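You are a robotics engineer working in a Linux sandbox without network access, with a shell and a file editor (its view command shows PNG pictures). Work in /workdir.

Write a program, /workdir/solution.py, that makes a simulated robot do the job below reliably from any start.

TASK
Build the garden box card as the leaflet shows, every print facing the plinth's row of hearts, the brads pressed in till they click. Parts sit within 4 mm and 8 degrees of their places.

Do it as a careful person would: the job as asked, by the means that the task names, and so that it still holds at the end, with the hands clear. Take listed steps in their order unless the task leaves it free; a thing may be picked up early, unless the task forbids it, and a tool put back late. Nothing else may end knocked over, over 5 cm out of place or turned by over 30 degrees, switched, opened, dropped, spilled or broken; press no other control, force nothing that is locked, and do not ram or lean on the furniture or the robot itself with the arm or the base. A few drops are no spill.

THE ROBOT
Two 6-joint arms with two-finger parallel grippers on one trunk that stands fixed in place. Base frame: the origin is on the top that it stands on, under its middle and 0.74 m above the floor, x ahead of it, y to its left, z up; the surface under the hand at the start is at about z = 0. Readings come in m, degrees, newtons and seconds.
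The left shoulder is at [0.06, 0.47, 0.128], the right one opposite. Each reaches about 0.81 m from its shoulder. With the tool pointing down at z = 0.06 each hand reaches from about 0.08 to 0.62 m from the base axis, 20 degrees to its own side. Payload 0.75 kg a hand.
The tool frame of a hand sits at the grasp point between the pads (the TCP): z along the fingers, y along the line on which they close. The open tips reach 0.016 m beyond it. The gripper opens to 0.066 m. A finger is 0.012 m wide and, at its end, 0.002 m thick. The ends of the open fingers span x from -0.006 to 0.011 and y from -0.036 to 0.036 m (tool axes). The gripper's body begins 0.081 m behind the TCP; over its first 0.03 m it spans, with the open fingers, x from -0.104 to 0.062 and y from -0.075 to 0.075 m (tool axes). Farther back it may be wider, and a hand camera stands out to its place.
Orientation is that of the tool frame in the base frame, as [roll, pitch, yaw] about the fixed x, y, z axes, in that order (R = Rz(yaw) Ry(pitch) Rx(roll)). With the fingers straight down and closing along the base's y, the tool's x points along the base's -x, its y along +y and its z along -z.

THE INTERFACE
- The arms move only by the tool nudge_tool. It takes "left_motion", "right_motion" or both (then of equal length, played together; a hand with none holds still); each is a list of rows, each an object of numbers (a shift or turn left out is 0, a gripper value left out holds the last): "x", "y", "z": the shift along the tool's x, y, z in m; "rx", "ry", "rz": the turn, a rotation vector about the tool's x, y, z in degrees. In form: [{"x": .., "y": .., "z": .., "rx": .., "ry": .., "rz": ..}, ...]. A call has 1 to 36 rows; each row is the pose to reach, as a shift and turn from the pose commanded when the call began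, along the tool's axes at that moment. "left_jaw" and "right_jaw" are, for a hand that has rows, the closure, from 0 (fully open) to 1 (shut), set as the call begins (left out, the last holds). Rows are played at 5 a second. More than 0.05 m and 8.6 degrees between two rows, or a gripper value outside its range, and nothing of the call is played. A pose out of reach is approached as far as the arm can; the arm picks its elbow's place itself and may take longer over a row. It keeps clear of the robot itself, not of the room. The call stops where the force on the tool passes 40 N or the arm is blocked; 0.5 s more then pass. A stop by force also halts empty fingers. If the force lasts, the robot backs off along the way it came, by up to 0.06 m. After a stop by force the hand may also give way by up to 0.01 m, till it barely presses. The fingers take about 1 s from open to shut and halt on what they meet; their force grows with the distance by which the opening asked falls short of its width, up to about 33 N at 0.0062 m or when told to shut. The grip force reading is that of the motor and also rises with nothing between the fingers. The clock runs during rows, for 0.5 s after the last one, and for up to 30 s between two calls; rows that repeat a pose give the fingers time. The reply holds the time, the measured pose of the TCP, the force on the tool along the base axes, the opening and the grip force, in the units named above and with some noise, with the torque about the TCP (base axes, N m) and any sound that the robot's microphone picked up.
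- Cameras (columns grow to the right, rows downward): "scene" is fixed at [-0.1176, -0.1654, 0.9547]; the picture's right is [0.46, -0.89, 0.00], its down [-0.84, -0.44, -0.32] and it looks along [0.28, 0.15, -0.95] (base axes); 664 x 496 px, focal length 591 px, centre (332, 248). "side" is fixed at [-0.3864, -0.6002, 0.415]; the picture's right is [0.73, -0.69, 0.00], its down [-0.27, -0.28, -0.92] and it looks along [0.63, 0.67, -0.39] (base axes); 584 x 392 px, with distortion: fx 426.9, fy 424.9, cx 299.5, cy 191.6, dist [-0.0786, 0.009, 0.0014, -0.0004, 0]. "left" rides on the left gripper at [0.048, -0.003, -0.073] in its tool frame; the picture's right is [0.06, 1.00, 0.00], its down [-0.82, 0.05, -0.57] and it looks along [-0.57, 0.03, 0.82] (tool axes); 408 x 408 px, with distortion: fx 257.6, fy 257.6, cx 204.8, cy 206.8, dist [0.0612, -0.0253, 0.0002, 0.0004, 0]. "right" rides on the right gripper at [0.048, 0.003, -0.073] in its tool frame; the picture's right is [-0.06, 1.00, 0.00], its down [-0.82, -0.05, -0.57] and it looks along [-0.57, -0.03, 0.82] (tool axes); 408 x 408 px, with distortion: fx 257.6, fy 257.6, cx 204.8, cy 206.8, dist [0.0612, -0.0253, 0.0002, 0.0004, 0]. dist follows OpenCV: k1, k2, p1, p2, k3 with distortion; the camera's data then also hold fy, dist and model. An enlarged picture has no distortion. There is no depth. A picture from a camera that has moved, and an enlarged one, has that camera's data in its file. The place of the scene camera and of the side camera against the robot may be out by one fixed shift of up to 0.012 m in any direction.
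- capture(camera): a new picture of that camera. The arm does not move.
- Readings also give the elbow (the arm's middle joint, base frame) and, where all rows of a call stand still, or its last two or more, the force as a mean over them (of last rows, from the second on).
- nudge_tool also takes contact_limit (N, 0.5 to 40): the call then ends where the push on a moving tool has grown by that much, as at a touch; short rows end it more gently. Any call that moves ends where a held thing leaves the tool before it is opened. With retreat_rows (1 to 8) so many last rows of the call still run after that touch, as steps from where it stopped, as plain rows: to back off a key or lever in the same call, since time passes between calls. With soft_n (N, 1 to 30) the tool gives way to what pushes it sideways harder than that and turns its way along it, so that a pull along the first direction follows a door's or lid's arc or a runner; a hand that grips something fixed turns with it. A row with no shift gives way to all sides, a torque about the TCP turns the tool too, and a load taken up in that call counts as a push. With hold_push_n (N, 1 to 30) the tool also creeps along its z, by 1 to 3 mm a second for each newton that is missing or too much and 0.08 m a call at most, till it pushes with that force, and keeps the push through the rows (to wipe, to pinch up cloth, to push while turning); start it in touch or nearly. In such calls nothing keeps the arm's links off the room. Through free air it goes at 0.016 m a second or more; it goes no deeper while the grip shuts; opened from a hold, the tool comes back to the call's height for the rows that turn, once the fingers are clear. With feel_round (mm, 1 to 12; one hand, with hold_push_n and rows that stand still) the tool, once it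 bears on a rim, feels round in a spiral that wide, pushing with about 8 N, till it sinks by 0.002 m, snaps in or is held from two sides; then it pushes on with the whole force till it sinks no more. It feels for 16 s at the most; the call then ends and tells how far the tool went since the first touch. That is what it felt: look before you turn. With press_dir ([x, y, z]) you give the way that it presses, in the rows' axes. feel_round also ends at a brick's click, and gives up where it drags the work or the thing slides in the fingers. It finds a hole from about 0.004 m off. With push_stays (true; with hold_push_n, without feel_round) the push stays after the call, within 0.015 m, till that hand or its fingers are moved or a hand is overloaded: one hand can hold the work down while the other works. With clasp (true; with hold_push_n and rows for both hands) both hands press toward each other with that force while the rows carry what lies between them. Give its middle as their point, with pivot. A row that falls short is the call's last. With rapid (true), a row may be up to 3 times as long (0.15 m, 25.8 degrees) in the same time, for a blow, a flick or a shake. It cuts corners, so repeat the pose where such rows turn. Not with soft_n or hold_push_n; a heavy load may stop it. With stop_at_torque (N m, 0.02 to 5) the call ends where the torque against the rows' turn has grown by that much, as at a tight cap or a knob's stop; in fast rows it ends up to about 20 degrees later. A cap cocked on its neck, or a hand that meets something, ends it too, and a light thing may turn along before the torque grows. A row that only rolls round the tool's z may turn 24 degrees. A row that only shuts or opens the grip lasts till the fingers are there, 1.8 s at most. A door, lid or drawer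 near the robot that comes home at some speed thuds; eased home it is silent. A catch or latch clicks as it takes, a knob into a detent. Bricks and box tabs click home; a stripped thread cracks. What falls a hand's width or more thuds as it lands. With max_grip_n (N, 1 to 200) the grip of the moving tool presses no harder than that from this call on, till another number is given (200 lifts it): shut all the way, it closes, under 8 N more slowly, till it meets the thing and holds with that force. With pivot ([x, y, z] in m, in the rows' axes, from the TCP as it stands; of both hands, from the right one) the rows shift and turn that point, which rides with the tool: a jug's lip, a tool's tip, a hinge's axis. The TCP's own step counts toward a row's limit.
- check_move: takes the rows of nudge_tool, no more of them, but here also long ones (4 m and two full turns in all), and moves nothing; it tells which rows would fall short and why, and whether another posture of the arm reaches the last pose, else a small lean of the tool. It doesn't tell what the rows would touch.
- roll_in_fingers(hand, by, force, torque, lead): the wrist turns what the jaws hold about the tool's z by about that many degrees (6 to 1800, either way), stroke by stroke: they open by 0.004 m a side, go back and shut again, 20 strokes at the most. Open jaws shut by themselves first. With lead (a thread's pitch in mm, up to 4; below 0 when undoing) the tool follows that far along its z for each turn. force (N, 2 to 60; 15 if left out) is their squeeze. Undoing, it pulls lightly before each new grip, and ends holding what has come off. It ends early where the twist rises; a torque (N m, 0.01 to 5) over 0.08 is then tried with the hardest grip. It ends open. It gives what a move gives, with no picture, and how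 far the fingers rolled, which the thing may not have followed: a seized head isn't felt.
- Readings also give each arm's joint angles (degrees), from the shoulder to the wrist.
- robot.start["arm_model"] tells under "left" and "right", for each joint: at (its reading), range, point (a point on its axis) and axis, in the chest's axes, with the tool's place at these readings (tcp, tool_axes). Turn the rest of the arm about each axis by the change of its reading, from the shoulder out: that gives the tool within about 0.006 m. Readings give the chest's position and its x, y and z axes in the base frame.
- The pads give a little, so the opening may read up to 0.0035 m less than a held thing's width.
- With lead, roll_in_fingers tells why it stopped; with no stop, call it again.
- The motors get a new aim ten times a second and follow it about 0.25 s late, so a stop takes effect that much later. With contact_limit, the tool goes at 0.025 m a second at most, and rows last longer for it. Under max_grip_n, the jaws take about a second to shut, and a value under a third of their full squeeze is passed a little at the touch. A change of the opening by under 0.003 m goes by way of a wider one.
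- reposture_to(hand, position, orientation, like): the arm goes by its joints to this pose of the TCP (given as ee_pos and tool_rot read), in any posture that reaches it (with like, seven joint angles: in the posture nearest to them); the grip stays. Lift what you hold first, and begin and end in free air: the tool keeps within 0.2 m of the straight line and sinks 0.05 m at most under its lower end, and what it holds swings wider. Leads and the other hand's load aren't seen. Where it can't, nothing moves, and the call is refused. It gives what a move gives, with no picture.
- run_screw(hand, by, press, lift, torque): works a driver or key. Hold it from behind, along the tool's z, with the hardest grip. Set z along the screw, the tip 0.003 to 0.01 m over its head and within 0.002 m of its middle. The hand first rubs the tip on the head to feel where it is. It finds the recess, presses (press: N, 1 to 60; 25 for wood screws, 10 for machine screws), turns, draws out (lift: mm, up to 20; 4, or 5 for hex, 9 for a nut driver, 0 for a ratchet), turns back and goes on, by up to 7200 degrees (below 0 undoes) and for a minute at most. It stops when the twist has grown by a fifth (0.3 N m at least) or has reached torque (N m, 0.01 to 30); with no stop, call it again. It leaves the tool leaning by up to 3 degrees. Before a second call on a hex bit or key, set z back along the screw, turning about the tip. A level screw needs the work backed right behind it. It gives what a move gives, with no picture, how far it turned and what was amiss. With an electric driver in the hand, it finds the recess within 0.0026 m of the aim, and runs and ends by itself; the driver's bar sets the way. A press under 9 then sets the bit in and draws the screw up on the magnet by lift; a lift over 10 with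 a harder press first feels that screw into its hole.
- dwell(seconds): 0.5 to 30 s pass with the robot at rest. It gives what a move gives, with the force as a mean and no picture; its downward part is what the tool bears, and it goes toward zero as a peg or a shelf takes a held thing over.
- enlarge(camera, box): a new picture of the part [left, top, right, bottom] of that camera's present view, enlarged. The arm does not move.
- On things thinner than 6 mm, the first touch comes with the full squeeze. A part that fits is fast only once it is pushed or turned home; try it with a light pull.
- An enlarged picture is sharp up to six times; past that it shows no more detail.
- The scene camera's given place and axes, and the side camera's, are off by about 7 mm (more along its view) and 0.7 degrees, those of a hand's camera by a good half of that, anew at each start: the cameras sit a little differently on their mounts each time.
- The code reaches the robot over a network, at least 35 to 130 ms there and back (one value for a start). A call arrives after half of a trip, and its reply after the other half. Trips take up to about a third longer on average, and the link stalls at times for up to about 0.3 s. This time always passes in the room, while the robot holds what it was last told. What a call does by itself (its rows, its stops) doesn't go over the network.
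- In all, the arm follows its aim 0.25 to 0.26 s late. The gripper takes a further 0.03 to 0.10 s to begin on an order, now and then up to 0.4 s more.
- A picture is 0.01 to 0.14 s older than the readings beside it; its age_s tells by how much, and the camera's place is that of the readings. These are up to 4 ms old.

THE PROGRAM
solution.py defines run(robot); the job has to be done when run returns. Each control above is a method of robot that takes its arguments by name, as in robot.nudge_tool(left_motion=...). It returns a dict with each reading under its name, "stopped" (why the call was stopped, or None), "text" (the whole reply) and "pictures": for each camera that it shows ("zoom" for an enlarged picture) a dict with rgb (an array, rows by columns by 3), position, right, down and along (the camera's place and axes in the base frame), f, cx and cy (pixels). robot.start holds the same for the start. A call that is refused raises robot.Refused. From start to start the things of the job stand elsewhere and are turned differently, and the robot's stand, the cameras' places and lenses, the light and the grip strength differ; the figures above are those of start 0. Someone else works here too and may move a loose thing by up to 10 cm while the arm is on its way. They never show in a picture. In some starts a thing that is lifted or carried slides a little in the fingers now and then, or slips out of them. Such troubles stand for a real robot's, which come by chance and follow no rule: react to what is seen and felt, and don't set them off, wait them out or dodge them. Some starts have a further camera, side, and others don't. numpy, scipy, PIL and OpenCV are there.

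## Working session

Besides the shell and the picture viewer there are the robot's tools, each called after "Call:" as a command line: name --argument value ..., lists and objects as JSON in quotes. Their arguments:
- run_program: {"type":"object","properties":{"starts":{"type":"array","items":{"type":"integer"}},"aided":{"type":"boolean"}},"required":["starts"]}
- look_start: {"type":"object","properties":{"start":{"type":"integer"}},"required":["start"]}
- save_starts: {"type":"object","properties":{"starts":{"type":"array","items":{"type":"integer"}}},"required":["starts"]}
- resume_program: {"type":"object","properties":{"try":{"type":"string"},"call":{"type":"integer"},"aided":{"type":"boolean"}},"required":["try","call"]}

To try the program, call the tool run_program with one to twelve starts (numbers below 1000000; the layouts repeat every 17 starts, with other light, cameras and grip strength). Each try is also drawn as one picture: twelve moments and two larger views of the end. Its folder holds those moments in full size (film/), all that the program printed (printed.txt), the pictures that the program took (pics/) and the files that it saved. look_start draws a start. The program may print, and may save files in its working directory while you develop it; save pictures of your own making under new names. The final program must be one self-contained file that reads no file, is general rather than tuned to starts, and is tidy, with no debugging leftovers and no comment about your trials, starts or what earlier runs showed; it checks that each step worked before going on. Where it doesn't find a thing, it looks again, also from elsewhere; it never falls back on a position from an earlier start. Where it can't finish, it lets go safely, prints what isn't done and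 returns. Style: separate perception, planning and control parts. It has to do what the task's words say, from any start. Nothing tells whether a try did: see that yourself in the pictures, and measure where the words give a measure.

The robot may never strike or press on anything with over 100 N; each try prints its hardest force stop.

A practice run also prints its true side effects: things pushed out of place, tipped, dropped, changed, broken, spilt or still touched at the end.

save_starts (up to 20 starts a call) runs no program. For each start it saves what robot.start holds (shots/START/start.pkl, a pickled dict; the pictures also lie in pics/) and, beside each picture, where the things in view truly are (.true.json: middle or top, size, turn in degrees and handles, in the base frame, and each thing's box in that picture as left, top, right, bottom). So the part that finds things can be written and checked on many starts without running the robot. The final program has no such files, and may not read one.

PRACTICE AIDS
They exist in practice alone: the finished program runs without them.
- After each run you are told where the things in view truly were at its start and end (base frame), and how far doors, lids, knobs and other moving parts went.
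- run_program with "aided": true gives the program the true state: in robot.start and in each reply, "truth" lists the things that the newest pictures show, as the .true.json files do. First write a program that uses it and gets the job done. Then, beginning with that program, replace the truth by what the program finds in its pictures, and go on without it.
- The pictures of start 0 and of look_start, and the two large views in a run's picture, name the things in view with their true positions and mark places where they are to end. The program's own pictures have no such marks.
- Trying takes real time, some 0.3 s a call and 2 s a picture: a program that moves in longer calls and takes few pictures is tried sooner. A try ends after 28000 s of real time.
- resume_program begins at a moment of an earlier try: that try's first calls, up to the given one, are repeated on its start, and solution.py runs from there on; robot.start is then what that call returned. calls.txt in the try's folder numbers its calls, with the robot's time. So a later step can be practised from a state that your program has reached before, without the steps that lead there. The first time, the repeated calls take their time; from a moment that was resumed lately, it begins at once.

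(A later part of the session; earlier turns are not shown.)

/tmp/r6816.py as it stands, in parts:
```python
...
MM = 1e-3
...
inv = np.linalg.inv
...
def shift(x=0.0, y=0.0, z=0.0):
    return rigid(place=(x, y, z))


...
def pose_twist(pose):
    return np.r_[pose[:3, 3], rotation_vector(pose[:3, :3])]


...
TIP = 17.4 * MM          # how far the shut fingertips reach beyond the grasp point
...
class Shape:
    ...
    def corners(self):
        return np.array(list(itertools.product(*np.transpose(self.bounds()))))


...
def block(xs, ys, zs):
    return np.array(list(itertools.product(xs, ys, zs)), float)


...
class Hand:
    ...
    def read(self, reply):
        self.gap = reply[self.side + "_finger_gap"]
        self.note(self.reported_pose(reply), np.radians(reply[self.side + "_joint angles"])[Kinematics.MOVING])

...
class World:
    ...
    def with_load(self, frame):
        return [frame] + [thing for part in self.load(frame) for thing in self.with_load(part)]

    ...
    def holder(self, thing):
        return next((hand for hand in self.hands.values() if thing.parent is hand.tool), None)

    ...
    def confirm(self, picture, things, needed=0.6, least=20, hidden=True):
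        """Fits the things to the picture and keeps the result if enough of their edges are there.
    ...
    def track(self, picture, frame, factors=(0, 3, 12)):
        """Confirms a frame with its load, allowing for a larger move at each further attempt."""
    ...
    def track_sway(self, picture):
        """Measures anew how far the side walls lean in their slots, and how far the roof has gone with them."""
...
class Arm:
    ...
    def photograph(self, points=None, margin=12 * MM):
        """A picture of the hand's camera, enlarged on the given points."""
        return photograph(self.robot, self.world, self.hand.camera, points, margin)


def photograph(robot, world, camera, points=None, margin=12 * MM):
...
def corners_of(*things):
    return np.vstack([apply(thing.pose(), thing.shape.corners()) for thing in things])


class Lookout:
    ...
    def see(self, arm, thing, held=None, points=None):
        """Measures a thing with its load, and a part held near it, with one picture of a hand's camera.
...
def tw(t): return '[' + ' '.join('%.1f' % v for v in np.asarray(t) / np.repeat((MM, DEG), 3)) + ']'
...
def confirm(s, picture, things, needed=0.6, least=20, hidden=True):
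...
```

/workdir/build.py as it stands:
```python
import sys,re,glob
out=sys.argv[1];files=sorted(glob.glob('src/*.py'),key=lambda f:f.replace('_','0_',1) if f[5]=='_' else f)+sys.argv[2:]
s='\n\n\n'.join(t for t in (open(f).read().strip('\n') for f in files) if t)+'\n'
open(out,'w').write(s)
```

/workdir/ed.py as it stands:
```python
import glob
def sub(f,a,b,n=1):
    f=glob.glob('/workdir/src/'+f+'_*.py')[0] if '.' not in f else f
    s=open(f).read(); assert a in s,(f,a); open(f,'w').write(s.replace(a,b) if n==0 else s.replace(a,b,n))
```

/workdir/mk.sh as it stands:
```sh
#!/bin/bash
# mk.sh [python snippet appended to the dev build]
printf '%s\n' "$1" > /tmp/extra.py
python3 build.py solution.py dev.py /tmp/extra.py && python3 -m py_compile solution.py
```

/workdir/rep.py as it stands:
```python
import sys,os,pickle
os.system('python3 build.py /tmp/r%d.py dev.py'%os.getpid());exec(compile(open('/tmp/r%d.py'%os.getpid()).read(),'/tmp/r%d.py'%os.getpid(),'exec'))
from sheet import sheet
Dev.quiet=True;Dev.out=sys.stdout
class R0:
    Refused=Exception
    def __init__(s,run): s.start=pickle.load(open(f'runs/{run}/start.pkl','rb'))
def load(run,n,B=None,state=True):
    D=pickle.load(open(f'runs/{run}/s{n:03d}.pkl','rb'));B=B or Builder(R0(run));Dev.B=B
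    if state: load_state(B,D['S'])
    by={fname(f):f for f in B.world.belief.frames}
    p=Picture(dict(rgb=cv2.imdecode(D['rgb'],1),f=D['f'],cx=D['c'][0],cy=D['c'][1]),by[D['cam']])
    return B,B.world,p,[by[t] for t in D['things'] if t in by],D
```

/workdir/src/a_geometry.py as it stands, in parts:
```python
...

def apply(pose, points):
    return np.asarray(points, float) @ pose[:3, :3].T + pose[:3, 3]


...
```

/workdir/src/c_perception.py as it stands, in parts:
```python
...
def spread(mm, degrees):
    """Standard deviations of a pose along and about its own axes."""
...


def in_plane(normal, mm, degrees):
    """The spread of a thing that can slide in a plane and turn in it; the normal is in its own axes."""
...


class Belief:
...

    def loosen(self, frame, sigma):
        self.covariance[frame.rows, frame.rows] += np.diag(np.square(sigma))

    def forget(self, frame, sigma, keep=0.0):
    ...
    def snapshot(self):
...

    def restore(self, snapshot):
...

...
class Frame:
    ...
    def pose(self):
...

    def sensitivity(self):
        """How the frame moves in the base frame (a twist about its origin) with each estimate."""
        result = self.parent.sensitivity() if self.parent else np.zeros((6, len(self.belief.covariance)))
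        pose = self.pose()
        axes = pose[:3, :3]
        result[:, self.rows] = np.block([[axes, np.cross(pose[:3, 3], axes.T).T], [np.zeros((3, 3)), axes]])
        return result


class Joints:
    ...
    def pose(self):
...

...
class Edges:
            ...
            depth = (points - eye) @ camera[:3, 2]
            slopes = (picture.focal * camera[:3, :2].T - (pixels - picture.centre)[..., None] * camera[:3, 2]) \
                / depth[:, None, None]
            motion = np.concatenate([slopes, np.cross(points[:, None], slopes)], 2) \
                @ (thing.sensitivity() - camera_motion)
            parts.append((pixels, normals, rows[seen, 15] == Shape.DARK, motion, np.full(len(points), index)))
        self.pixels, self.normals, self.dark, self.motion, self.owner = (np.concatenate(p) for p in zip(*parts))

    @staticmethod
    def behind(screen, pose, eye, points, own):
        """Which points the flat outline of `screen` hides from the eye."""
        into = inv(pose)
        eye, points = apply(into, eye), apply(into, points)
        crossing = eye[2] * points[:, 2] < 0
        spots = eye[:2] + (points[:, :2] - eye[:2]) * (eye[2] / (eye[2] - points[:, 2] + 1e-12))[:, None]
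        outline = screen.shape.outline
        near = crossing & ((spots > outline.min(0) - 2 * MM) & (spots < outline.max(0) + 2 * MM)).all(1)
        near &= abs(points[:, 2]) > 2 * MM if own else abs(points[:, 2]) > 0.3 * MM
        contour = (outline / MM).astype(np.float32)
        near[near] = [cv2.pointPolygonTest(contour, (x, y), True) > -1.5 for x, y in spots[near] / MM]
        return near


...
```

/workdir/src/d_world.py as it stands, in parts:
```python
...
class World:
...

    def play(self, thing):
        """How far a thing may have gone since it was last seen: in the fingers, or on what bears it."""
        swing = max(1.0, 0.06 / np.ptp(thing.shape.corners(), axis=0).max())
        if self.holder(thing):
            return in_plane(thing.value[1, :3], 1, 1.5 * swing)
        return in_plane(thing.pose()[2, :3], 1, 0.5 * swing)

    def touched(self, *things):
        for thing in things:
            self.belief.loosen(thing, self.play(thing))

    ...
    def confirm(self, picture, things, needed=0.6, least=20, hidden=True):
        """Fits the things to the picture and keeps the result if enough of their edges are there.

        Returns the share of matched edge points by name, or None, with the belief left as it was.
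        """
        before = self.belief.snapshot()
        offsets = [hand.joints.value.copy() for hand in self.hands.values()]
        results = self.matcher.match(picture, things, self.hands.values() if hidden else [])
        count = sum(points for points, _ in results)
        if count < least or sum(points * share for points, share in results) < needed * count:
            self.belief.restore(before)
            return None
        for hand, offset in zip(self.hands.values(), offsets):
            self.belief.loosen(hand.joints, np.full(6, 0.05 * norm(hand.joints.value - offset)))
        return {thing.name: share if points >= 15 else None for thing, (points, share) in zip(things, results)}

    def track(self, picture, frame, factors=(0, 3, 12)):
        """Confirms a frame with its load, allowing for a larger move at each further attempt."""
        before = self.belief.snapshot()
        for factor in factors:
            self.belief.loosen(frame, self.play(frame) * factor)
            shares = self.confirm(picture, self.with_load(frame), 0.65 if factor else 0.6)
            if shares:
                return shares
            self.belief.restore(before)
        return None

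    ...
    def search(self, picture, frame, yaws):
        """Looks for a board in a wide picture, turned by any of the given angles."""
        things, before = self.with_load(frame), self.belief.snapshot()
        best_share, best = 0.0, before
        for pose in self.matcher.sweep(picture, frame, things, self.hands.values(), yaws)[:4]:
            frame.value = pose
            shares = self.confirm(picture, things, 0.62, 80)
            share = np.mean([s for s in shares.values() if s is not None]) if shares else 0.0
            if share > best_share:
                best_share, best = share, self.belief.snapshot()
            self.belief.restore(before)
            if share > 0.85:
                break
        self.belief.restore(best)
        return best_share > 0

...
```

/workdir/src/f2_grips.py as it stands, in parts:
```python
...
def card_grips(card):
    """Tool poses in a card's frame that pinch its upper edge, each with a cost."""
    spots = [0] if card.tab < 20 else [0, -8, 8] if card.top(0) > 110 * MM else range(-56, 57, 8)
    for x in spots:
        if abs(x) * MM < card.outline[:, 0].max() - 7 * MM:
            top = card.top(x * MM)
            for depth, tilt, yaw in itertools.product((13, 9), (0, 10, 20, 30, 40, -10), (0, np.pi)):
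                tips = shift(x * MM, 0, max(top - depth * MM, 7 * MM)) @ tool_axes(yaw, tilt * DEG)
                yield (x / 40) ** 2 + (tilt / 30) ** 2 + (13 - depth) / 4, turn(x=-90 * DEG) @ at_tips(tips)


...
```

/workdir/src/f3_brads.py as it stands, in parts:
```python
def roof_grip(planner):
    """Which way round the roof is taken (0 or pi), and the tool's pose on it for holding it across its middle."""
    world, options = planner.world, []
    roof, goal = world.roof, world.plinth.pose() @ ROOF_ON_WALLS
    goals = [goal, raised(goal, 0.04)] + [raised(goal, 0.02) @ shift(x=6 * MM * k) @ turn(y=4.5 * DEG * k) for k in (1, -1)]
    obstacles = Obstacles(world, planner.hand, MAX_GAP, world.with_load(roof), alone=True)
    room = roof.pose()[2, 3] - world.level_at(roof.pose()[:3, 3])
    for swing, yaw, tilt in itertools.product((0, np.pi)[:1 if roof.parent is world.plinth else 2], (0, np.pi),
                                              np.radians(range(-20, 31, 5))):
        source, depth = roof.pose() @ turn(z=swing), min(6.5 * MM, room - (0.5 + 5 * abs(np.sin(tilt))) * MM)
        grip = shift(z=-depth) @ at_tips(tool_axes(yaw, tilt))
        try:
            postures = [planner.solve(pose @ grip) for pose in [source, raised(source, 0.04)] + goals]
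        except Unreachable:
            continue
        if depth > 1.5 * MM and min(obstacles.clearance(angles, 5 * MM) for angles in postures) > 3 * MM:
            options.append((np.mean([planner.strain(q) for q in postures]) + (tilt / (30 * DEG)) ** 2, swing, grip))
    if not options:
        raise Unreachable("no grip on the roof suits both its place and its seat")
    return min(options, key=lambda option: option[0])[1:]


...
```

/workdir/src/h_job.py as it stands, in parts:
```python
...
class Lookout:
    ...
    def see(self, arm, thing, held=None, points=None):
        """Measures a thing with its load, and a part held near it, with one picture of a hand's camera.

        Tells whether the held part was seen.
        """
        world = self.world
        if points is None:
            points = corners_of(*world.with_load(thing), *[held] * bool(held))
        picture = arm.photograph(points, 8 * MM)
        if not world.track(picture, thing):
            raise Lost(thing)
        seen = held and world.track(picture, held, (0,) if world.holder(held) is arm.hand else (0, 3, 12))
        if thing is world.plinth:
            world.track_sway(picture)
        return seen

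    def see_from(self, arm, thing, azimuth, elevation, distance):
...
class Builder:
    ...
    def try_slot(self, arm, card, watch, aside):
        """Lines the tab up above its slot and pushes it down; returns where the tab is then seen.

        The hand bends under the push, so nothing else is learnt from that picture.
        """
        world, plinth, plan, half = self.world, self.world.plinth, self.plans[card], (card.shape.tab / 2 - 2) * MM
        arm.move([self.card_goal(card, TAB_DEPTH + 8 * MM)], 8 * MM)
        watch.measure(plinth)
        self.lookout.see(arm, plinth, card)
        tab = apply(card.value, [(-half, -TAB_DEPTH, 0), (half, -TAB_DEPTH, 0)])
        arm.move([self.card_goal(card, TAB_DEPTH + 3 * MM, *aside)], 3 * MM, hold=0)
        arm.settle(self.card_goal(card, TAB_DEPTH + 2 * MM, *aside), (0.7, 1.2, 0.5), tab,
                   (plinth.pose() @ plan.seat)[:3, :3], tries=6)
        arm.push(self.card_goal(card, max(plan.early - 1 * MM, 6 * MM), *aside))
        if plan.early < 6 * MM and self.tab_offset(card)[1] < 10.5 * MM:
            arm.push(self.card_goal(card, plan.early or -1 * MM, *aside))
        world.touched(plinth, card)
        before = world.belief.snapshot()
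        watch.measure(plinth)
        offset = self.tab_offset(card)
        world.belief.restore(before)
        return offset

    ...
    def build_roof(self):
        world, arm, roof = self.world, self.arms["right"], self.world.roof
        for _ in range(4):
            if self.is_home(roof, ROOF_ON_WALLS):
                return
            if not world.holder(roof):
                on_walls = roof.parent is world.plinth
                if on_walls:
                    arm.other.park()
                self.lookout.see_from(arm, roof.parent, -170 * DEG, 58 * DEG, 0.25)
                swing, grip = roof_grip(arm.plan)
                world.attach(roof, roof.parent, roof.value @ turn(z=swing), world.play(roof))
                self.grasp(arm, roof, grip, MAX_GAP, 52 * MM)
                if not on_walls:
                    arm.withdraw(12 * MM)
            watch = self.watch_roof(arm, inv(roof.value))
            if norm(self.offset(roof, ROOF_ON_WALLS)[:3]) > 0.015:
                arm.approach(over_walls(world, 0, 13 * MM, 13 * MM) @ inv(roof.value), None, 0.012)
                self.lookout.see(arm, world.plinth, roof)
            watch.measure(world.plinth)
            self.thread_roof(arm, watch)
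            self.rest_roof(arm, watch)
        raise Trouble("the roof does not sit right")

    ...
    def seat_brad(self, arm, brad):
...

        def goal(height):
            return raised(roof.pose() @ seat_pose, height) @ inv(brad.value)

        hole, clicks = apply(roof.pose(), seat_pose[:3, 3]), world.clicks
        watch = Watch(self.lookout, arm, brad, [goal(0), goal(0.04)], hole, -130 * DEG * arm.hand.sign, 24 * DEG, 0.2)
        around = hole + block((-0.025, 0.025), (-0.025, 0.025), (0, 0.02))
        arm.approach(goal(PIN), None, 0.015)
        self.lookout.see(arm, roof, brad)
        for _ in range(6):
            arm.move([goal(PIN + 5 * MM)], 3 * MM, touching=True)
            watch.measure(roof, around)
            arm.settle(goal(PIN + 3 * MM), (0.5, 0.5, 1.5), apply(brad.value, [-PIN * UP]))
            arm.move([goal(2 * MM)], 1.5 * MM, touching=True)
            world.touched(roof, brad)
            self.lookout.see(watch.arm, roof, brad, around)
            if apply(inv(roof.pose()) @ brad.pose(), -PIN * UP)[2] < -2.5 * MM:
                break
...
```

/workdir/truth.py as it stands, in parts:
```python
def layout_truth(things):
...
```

```bash
cd /workdir && cat > /tmp/e1.py <<'E'
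from ed import sub
sub('a','''def apply(pose, points):''','''def adjoint(pose):
    """The matrix that turns a twist in a pose's own axes into one about the origin."""
    axes = pose[:3, :3]
    return np.block([[axes, np.cross(pose[:3, 3], axes.T).T], [np.zeros((3, 3)), axes]])


def apply(pose, points):''')
sub('c','''    def loosen(self, frame, sigma):
        self.covariance[frame.rows, frame.rows] += np.diag(np.square(sigma))
''','''    def loosen(self, frame, sigma, about=np.eye(4)):
        """Adds to a frame's spread, along and about the axes of the pose `about` in it."""
        moves = adjoint(about) * sigma
        self.covariance[frame.rows, frame.rows] += moves @ moves.T
''')
sub('c','''        pose = self.pose()
        axes = pose[:3, :3]
        result[:, self.rows] = np.block([[axes, np.cross(pose[:3, 3], axes.T).T], [np.zeros((3, 3)), axes]])
''','''        result[:, self.rows] = adjoint(self.pose())
''')
sub('d','''        before = self.belief.snapshot()
        for factor in factors:
            self.belief.loosen(frame, self.play(frame) * factor)
            shares = self.confirm(picture, self.with_load(frame), 0.65 if factor else 0.6)
            if shares:
                return shares
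            self.belief.restore(before)
        return None
''','''        before = best = self.belief.snapshot()
        best_share = 0.0
        for factor in factors:
            self.allow_move(frame, factor)
            share = self.confirm(picture, self.with_load(frame), max(0.65 if factor else 0.6, best_share + 0.08))
            if share:
                best_share, best = share, self.belief.snapshot()
            self.belief.restore(before)
            if best_share > (0.72 if self.holder(frame) else 0):
                break
        self.belief.restore(best)
        return best_share > 0
''')
sub('d','''    def touched(self, *things):''','''    def allow_move(self, thing, factor):
        """Widens the spread of a thing that does not show where it was; in the fingers it slides, swings and tips."""
        if self.holder(thing):
            sigma = spread((0.5, 0, 0.8), (0.25, 1.1 * self.swing(thing), 0.1))
            self.belief.loosen(thing, sigma * factor, inv(thing.value) @ shift(z=TIP))
        else:
            self.belief.loosen(thing, self.play(thing) * factor)

    def touched(self, *things):''')
sub('d','''    def play(self, thing):
        """How far a thing may have gone since it was last seen: in the fingers, or on what bears it."""
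        swing = max(1.0, 0.06 / np.ptp(thing.shape.corners(), axis=0).max())
        if self.holder(thing):
            return in_plane(thing.value[1, :3], 1, 1.5 * swing)
        return in_plane(thing.pose()[2, :3], 1, 0.5 * swing)
''','''    @staticmethod
    def swing(thing):
        """Small things are turned more easily than large ones."""
        return max(1.0, 0.06 / np.ptp(thing.shape.corners(), axis=0).max())

    def play(self, thing):
        """How far a touch may move a thing: in the fingers, or on what bears it."""
        if self.holder(thing):
            return in_plane(thing.value[1, :3], 1, 1.5 * self.swing(thing))
        return in_plane(thing.pose()[2, :3], 1, 0.5 * self.swing(thing))
''')
sub('d','''        Returns the share of matched edge points by name, or None, with the belief left as it was.
''','''        Returns the share of matched edge points, or zero with the belief left as it was.
''')
sub('d','''        if count < least or sum(points * share for points, share in results) < needed * count:
            self.belief.restore(before)
            return None
''','''        share = sum(points * share for points, share in results) / max(count, 1)
        if count < least or share < needed:
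            self.belief.restore(before)
            return 0.0
''')
sub('d','''        return {thing.name: share if points >= 15 else None for thing, (points, share) in zip(things, results)}
''','''        return share
''')
sub('d','''            shares = self.confirm(picture, things, 0.62, 80)
            share = np.mean([s for s in shares.values() if s is not None]) if shares else 0.0
''','''            share = self.confirm(picture, things, 0.62, 80)
''')
sub('h','''        seen = held and world.track(picture, held, (0,) if world.holder(held) is arm.hand else (0, 3, 12))
        if thing is world.plinth:
            world.track_sway(picture)
        return seen
''','''        seen = held and world.track(picture, held)
        if thing is world.plinth:
            world.track_sway(picture)
        return seen

    def glance(self, arm, thing, held):
        """Adds what the hand's own camera shows of a thing beyond the part that it holds."""
        picture = arm.photograph(corners_of(*self.world.with_load(thing), held), 8 * MM)
        if self.world.track(picture, thing, (0,)):
            self.world.track(picture, held, (0,))
            if thing is self.world.plinth:
                self.world.track_sway(picture)
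''')
sub('h','self.lookout.see(arm, plinth, card)','self.lookout.glance(arm, plinth, card)')
sub('h','self.lookout.see(arm, world.plinth, roof)','self.lookout.glance(arm, world.plinth, roof)')
sub('h','        self.lookout.see(arm, roof, brad)\n','        self.lookout.glance(arm, roof, brad)\n')
sub('f2','itertools.product((13, 9), (0','itertools.product((21, 17, 13, 9), (0')
sub('f2','''                yield (x / 40) ** 2 + (tilt / 30) ** 2 + (13 - depth) / 4,''','''                yield (x / 40) ** 2 + (tilt / 30) ** 2 + ((22 - depth) / 7) ** 2,''')
sub('f3','min(6.5 * MM, room - (0.5 + 5','min(10.5 * MM, room - (0.5 + 5')
E
PYTHONPATH=. python3 /tmp/e1.py; cat mock.py | head -60; grep -h " plan " runs/022_start9/log.txt
```

```text
import sys,pickle,json,time,os,traceback
os.system('python3 build.py /tmp/s%d.py'%os.getpid());exec(compile(open('/tmp/s%d.py'%os.getpid()).read(),'/tmp/s%d.py'%os.getpid(),'exec'));exec(open('truth.py').read())
Slack.lead=lambda s,d:np.zeros(6);Slack.learn=lambda *a:None
class Mock:
    class Refused(Exception): pass
    def __init__(s,n):
        s.start=pickle.load(open(f'shots/{n}/start.pkl','rb'));s.k={h:Kinematics(s.start,h) for h in('left','right')}
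        s.q={h:s.k[h].home.copy() for h in s.k};s.gap={h:.066 for h in s.k};s.t=0;s.calls=0;s.pics=0
        s.truth=layout_truth(json.load(open(f'shots/{n}/pics/000_scene.true.json'))['things'])
    def reply(s):
        r={'stopped':None,'text':'heard: snap','time_s':s.t};s.calls+=1
        for h in s.k:
            P=s.k[h].forward(s.q[h])[0];r[h+'_ee_pos']=P[:3,3];r[h+'_tool_rot']=Rotation.from_matrix(P[:3,:3]).as_euler('xyz',degrees=True)
            r[h+'_joint angles']=np.insert(np.degrees(s.q[h]),2,0);r[h+'_finger_gap']=s.gap[h];r[h+'_force']=[0,0,0]
        return r
    def reposture_to(s,hand,position,orientation,like): s.q[hand]=np.radians(like)[Kinematics.MOVING];return s.reply()
    def nudge_tool(s,**kw):
        for h in s.k:
            if h+'_motion' not in kw: continue
            P=s.k[h].forward(s.q[h])[0];prev=np.eye(4);assert len(kw[h+'_motion'])<=36
            for r in kw[h+'_motion']:
                D=twist_pose(np.array([r[k] for k in('x','y','z','rx','ry','rz')])*np.repeat((1,DEG),3));d=pose_twist(inv(prev)@D);prev=D
                assert norm(d[:3])<.05 and norm(d[3:])<8.6*DEG
                for _ in range(4): s.q[h]=s.k[h].refine(P@D,s.q[h])
            s.t+=.6+.2*len(kw[h+'_motion'])
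            if h+'_jaw' in kw:
                g=(1-kw[h+'_jaw'])*.066;s.gap[h]=g if g>0 else (.0515 if s.gap[h]>.05 else .039 if s.gap[h]>.035 else .0175 if s.gap[h]>.017 else .0016 if s.gap[h]>.001 else 0)
        return s.reply()
    def enlarge(s,camera,box):
        s.pics+=1;r=s.reply();r['pictures']={'zoom':dict(rgb=np.zeros((8,8,3),np.uint8),f=1,cx=0,cy=0)}
        if camera in s.k: C=s.k[camera].forward(s.q[camera])[0]@B.world.hands[camera].mount;r['pictures']['zoom'].update(right=C[:3,0],down=C[:3,1],along=C[:3,2],position=C[:3,3])
        return r
def conf(s,p,things,*a,**k):
    for t in things:
        if t.parent is s.plinth and t.name in PLINTH_SEATS: t.value=at_height(t.value,0)
    return {t.name:1. for t in things}
World.confirm=conf
def search(s,p,f,yaws):
    if f.name in R.truth: f.value=R.truth[f.name]
    return True
World.search=search
ci=CardPlan.__init__
def cp(s,planner,card):
    ci(s,planner,card)
    if V: U=turn(x=90*DEG)@s.grip@shift(3*MM,0,TIP);print('   ',card.name,(U[:3,3]/MM).round(),'tilt',np.degrees(np.arcsin(U[0,2])).round(),'cam',np.sign(U[0,0]),'early',s.early,round(finger_room(planner.world.plinth.pose()@over_seat(s.seat,s.early,s.lean)@s.grip,.006,edge_points(planner.world.load(planner.world.plinth)))*1e3,1),'seat',np.degrees(heading(s.seat)).round(),np.degrees(planner.solve(planner.world.plinth.pose()@s.seat@s.grip)).round(),np.degrees(planner.solve(card.pose()@s.grip)).round())
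CardPlan.__init__=cp
def why(o,q):
    pose,links=o.links(o.hand,q);P=np.r_[apply(pose,o.points),links];out=abs(P@o.turns+o.shifts)-o.halves;D=norm(np.maximum(out,0),axis=2)+np.minimum(out.max(2),0);D[:,-7:]-=.04
    b,p=np.unravel_index(D.argmin(),D.shape);to=norm(P[:,None]-o.other_links,axis=2).min(1)
    return f'clear {o.clearance(q):.3f} box {b}/{len(D)} {(o.halves[b,0]*2e3).round()} at {P[p].round(3)} pt {p}/{len(P)} d {D.min():.3f} links {to[:-7].min():.3f} {to[-7:].min():.3f}'
r0=Planner.route
def rt(s,goal,gap,**k):
    try: return r0(s,goal,gap,**k)
    except Unreachable as e:
        o=Obstacles(s.world,s.hand,gap);print('  route',s.hand.side,e,'\n     start',why(o,s.hand.angles),'\n     goal',why(o,goal),[h.pose()[:3,3].round(3) for h in s.world.hands.values()]);raise
Planner.route=rt
v0=Planner.views
def vw(s,t,*a):
    n=0
    for q in v0(s,t,*a):
  58   plan sky left [0.0 -0.0 91.0] tilt 0.0 early 0
  87   plan tree right [0.0 0.0 74.0] tilt -20.0 early 0.004
 119   plan cloud right [0.0 0.0 76.0] tilt -10.0 early 0
 153   plan sun right [0.0 -0.0 84.0] tilt -10.0 early 0
 185   plan hill left [8.0 0.0 34.7] tilt 0.0 early 0.008
 213   plan pink flower right [0.0 -0.0 43.0] tilt -20.0 early 0
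 250   plan orange flower right [0.0 0.0 49.0] tilt -10.0 early 0
 284   plan butterfly right [0.0 0.0 49.9] tilt -10.0 early 0
 320   plan red flower right [0.0 0.0 39.0] tilt 0.0 early 0
 350   plan meadow left [48.0 -0.0 16.8] tilt -10.0 early 0
 383   plan banner left [0.0 0.0 7.0] tilt -10.0 early 0
 413   plan left wall left [0.0 -0.0 103.0] tilt 0.0 early 0
 445   plan right wall left [0.0 -0.0 103.0] tilt 0.0 early 0
```

```bash
cd /workdir && sed -n 60,200p mock.py; sed -i 's/    return {t.name:1. for t in things}/    return 1./' mock.py; (V=1 timeout 250 python3 mock.py 9 2>&1 | cut -c1-170 | tail -30)
```

```text
    for q in v0(s,t,*a):
        n+=1
        if V: e=(s.hand.pose(q)@s.hand.camera.value)[:3,3]-t;print('      view',s.hand.side,np.degrees(a[:2]).round(),'->',np.degrees([np.arctan2(e[1],e[0]),np.arcsin(e[2]/norm(e))]).round(),norm(e).round(2),np.degrees(q).round())
        yield q
    if n==0: print('      NO VIEW',s.hand.side,t.round(3),np.degrees(a[:2]).round())
Planner.views=vw
_bs=brad_spots
def brad_spots(world,picture):
    if not hasattr(R,'brads'):
        R.brads=[brad_at_rest(*p[:2],0,UPRIGHT,0) for p in _bs(world,Picture(R.start['pictures']['scene'],world.fixed_cameras['scene'])) if world.level_at(p)==0]
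        R.brads+=[brad_at_rest(.3,-.33+.04*k,0,UPRIGHT,0) for k in range(3-len(R.brads))]
        if 'l' in sys.argv: R.brads=[brad_at_rest(*p[:2,3],0,t,np.random.rand()*6.28) for p,t in zip(R.brads,np.random.permutation([LYING,LYING,UPTURNED]))]
    return [np.r_[p[:2,3],.011] for p in R.brads]
class FS: scores=np.ones(1);picture=None
def sight_brad(world,picture,spot):
    k=np.argmin([norm(p[:2,3]-spot[:2]) for p in R.brads]);S=FS();S.poses=[R.brads[k]];R.k_=k;return S
_tb=Builder.take_brad
def tb(s,brad,holes):
    _tb(s,brad,holes);R.brads.pop(R.k_);p=s.plans[brad]
    if V or 1: print('    brad',p.side,p.angle,(p.source[:3,3]/MM).round(),'seat' if p.rest is None else ('rest',(p.rest[:3,3]/MM).round(),p.rest[:3,2].round(1)))
    if p.rest is not None: R.brads.append(p.rest)
Builder.take_brad=tb
V='v' in sys.argv
for n in [int(a) for a in sys.argv[1:] if a.isdigit()]:
    R=Mock(n);B=Builder(R);t0=time.time()
    for name,step in B.steps():
        t=time.time();c=R.calls;ts=R.t
        try: step()
        except Trouble as e: print(n,name,'FAILED',e,[f'{f.name}:{f.lineno}' for f in traceback.extract_tb(e.__traceback__)][1:]);break
        if V: print(name,R.calls-c,round(R.t-ts),round(time.time()-t,1))
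    print('layout',n,R.calls,R.pics,round(R.t),round(time.time()-t0),flush=True)
    brad right 0 [ 303. -112.    8.] seat
    brad right -20 [ 289. -244.    8.] seat
    brad right 20 [ 317. -288.    8.] seat
layout 9 529 160 775 49
```

```bash
cd /workdir && (timeout 250 python3 mock.py 9 v 2>&1 | grep -v view | grep tilt | cut -c1-150) ; ./mk.sh ""; python3 - <<'E'
exec(open('rep.py').read())
for n in (151,156,161):
    B,W,p,things,D=load('022_start7',n); c=W.cards['right wall']; v=c.value.copy()
    print(n,D['cam'],D['things'],W.track(p,c),tw(pose_twist(inv(v)@c.value)))
E
```

```text
    sky [ 0. -0. 83.] tilt 0.0 cam -1.0 early 0 1127.3 seat 0.0 [ 66.  20.  84.  -0.  76. -24.] [ 67. -20. 132.  -0.  69. -22.]
    tree [ 0.  0. 70.] tilt -20.0 cam 1.0 early 0.004 2.7 seat 0.0 [ 73.  37.  60.   7.  64. -19.] [ 37. -16. 133.  20.  52. -65.]
    cloud [ 0.  0. 76.] tilt -10.0 cam 1.0 early 0 2.0 seat 0.0 [ 72.  35.  61.   3.  75. -18.] [ 30. -21. 134.  10.  62. -65.]
    sun [ 0.  0. 76.] tilt 0.0 cam 1.0 early 0 3.3 seat 0.0 [ 72.  34.  63.  -0.  84. -18.] [ 56.   2. 110.  -0.  68. -34.]
    hill [16. -0. 39.] tilt 10.0 cam -1.0 early 0.008 3.2 seat 0.0 [ 71.  17.  99.   4.  55. -21.] [ 75. -22. 143.   3.  49. -15.]
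    pink flower [ 0.  0. 35.] tilt -20.0 cam 1.0 early 0 13.0 seat 0.0 [ 77.  38.  66.   5.  57. -15.] [ 40. -24. 148.  22.  45. -64.]
    orange flower [ 0.  0. 41.] tilt -10.0 cam 1.0 early 0 13.0 seat 0.0 [ 77.  38.  63.   2.  70. -13.] [ 36. -28. 147.  10.  56. -59.]
    butterfly [ 0.  0. 42.] tilt -10.0 cam 1.0 early 0 12.7 seat 0.0 [ 77.  30.  76.   3.  64. -14.] [ 56. -12. 134.   7.  50. -38.]
    red flower [ 0.  0. 31.] tilt 0.0 cam 1.0 early 0 3.9 seat 0.0 [ 77.  32.  75.  -0.  73. -13.] [ 65.   2. 119.  -0.  58. -25.]
    meadow [48.  0. 13.] tilt -10.0 cam -1.0 early 0.004 1.9 seat 0.0 [ 80.  35.  73.  -2.  82. -10.] [ 88.   0. 127.  -0.  63.  -1.]
    banner [0. 0. 7.] tilt -10.0 cam -1.0 early 0 6.4 seat 0.0 [81. 26. 90. -2. 74. -8.] [ 98.  -7. 137.   2.  60.   7.]
    left wall [ 0. -0. 95.] tilt 0.0 cam -1.0 early 0 32.3 seat -90.0 [  70.    3.  106.   -0.   72. -110.] [ 58. -17. 127.  -0.  71. -31.]
    right wall [ 0. -0. 95.] tilt 0.0 cam -1.0 early 0 29.8 seat -90.0 [  76.   30.   66.   -0.   84. -104.] [ 50. -13. 122.  -0.  70. -39.]
   0   see 1 right -> right wall FAIL rig214:0.43 rel [-0.0 0.0 0.0 0.0 -0.0 -0.0] own [0.0 0.0 0.0 -0.0 0.0 0.0] 0.3s
   0   see 2 right -> right wall FAIL rig228:0.57 rel [-0.0 0.0 0.0 0.0 -0.0 -0.0] own [0.0 0.0 0.0 -0.0 0.0 0.0] 0.1s
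   0   see 3 right -> right wall OK rig238:0.95 rel [2.5 -7.5 -8.4 4.4 0.0 2.0] own [2.5 -7.5 -8.3 4.4 0.0 2.0] 0.1s
151 right ['right wall'] True [2.5 -7.5 -8.3 4.4 0.0 2.0]
   0   see 4 right -> right wall FAIL rig205:0.41 rel [-0.0 -0.0 0.0 -0.0 -0.0 -0.0] own [0.0 0.0 0.0 -0.0 0.0 0.0] 0.3s
   0   see 5 right -> right wall FAIL rig225:0.63 rel [-0.0 -0.0 0.0 -0.0 -0.0 -0.0] own [0.0 0.0 0.0 -0.0 0.0 0.0] 0.1s
   0   see 6 right -> right wall OK rig237:0.95 rel [2.6 -7.5 -8.4 4.5 0.1 2.0] own [2.6 -7.5 -8.3 4.5 0.1 2.0] 0.1s
156 right ['right wall'] True [2.6 -7.5 -8.3 4.5 0.1 2.0]
   0   see 7 right -> right wall FAIL rig225:0.41 rel [0.0 0.0 -0.0 -0.0 0.0 0.0] own [0.0 0.0 0.0 -0.0 0.0 0.0] 0.3s
   0   see 8 right -> right wall FAIL rig233:0.52 rel [0.0 0.0 -0.0 -0.0 0.0 0.0] own [0.0 0.0 0.0 -0.0 0.0 0.0] 0.1s
   0   see 9 right -> right wall OK rig239:0.94 rel [2.4 -7.7 -8.3 4.4 0.1 1.9] own [2.4 -7.8 -8.2 4.4 0.1 1.9] 0.1s
161 right ['right wall'] True [2.4 -7.8 -8.2 4.4 0.1 1.9]
```

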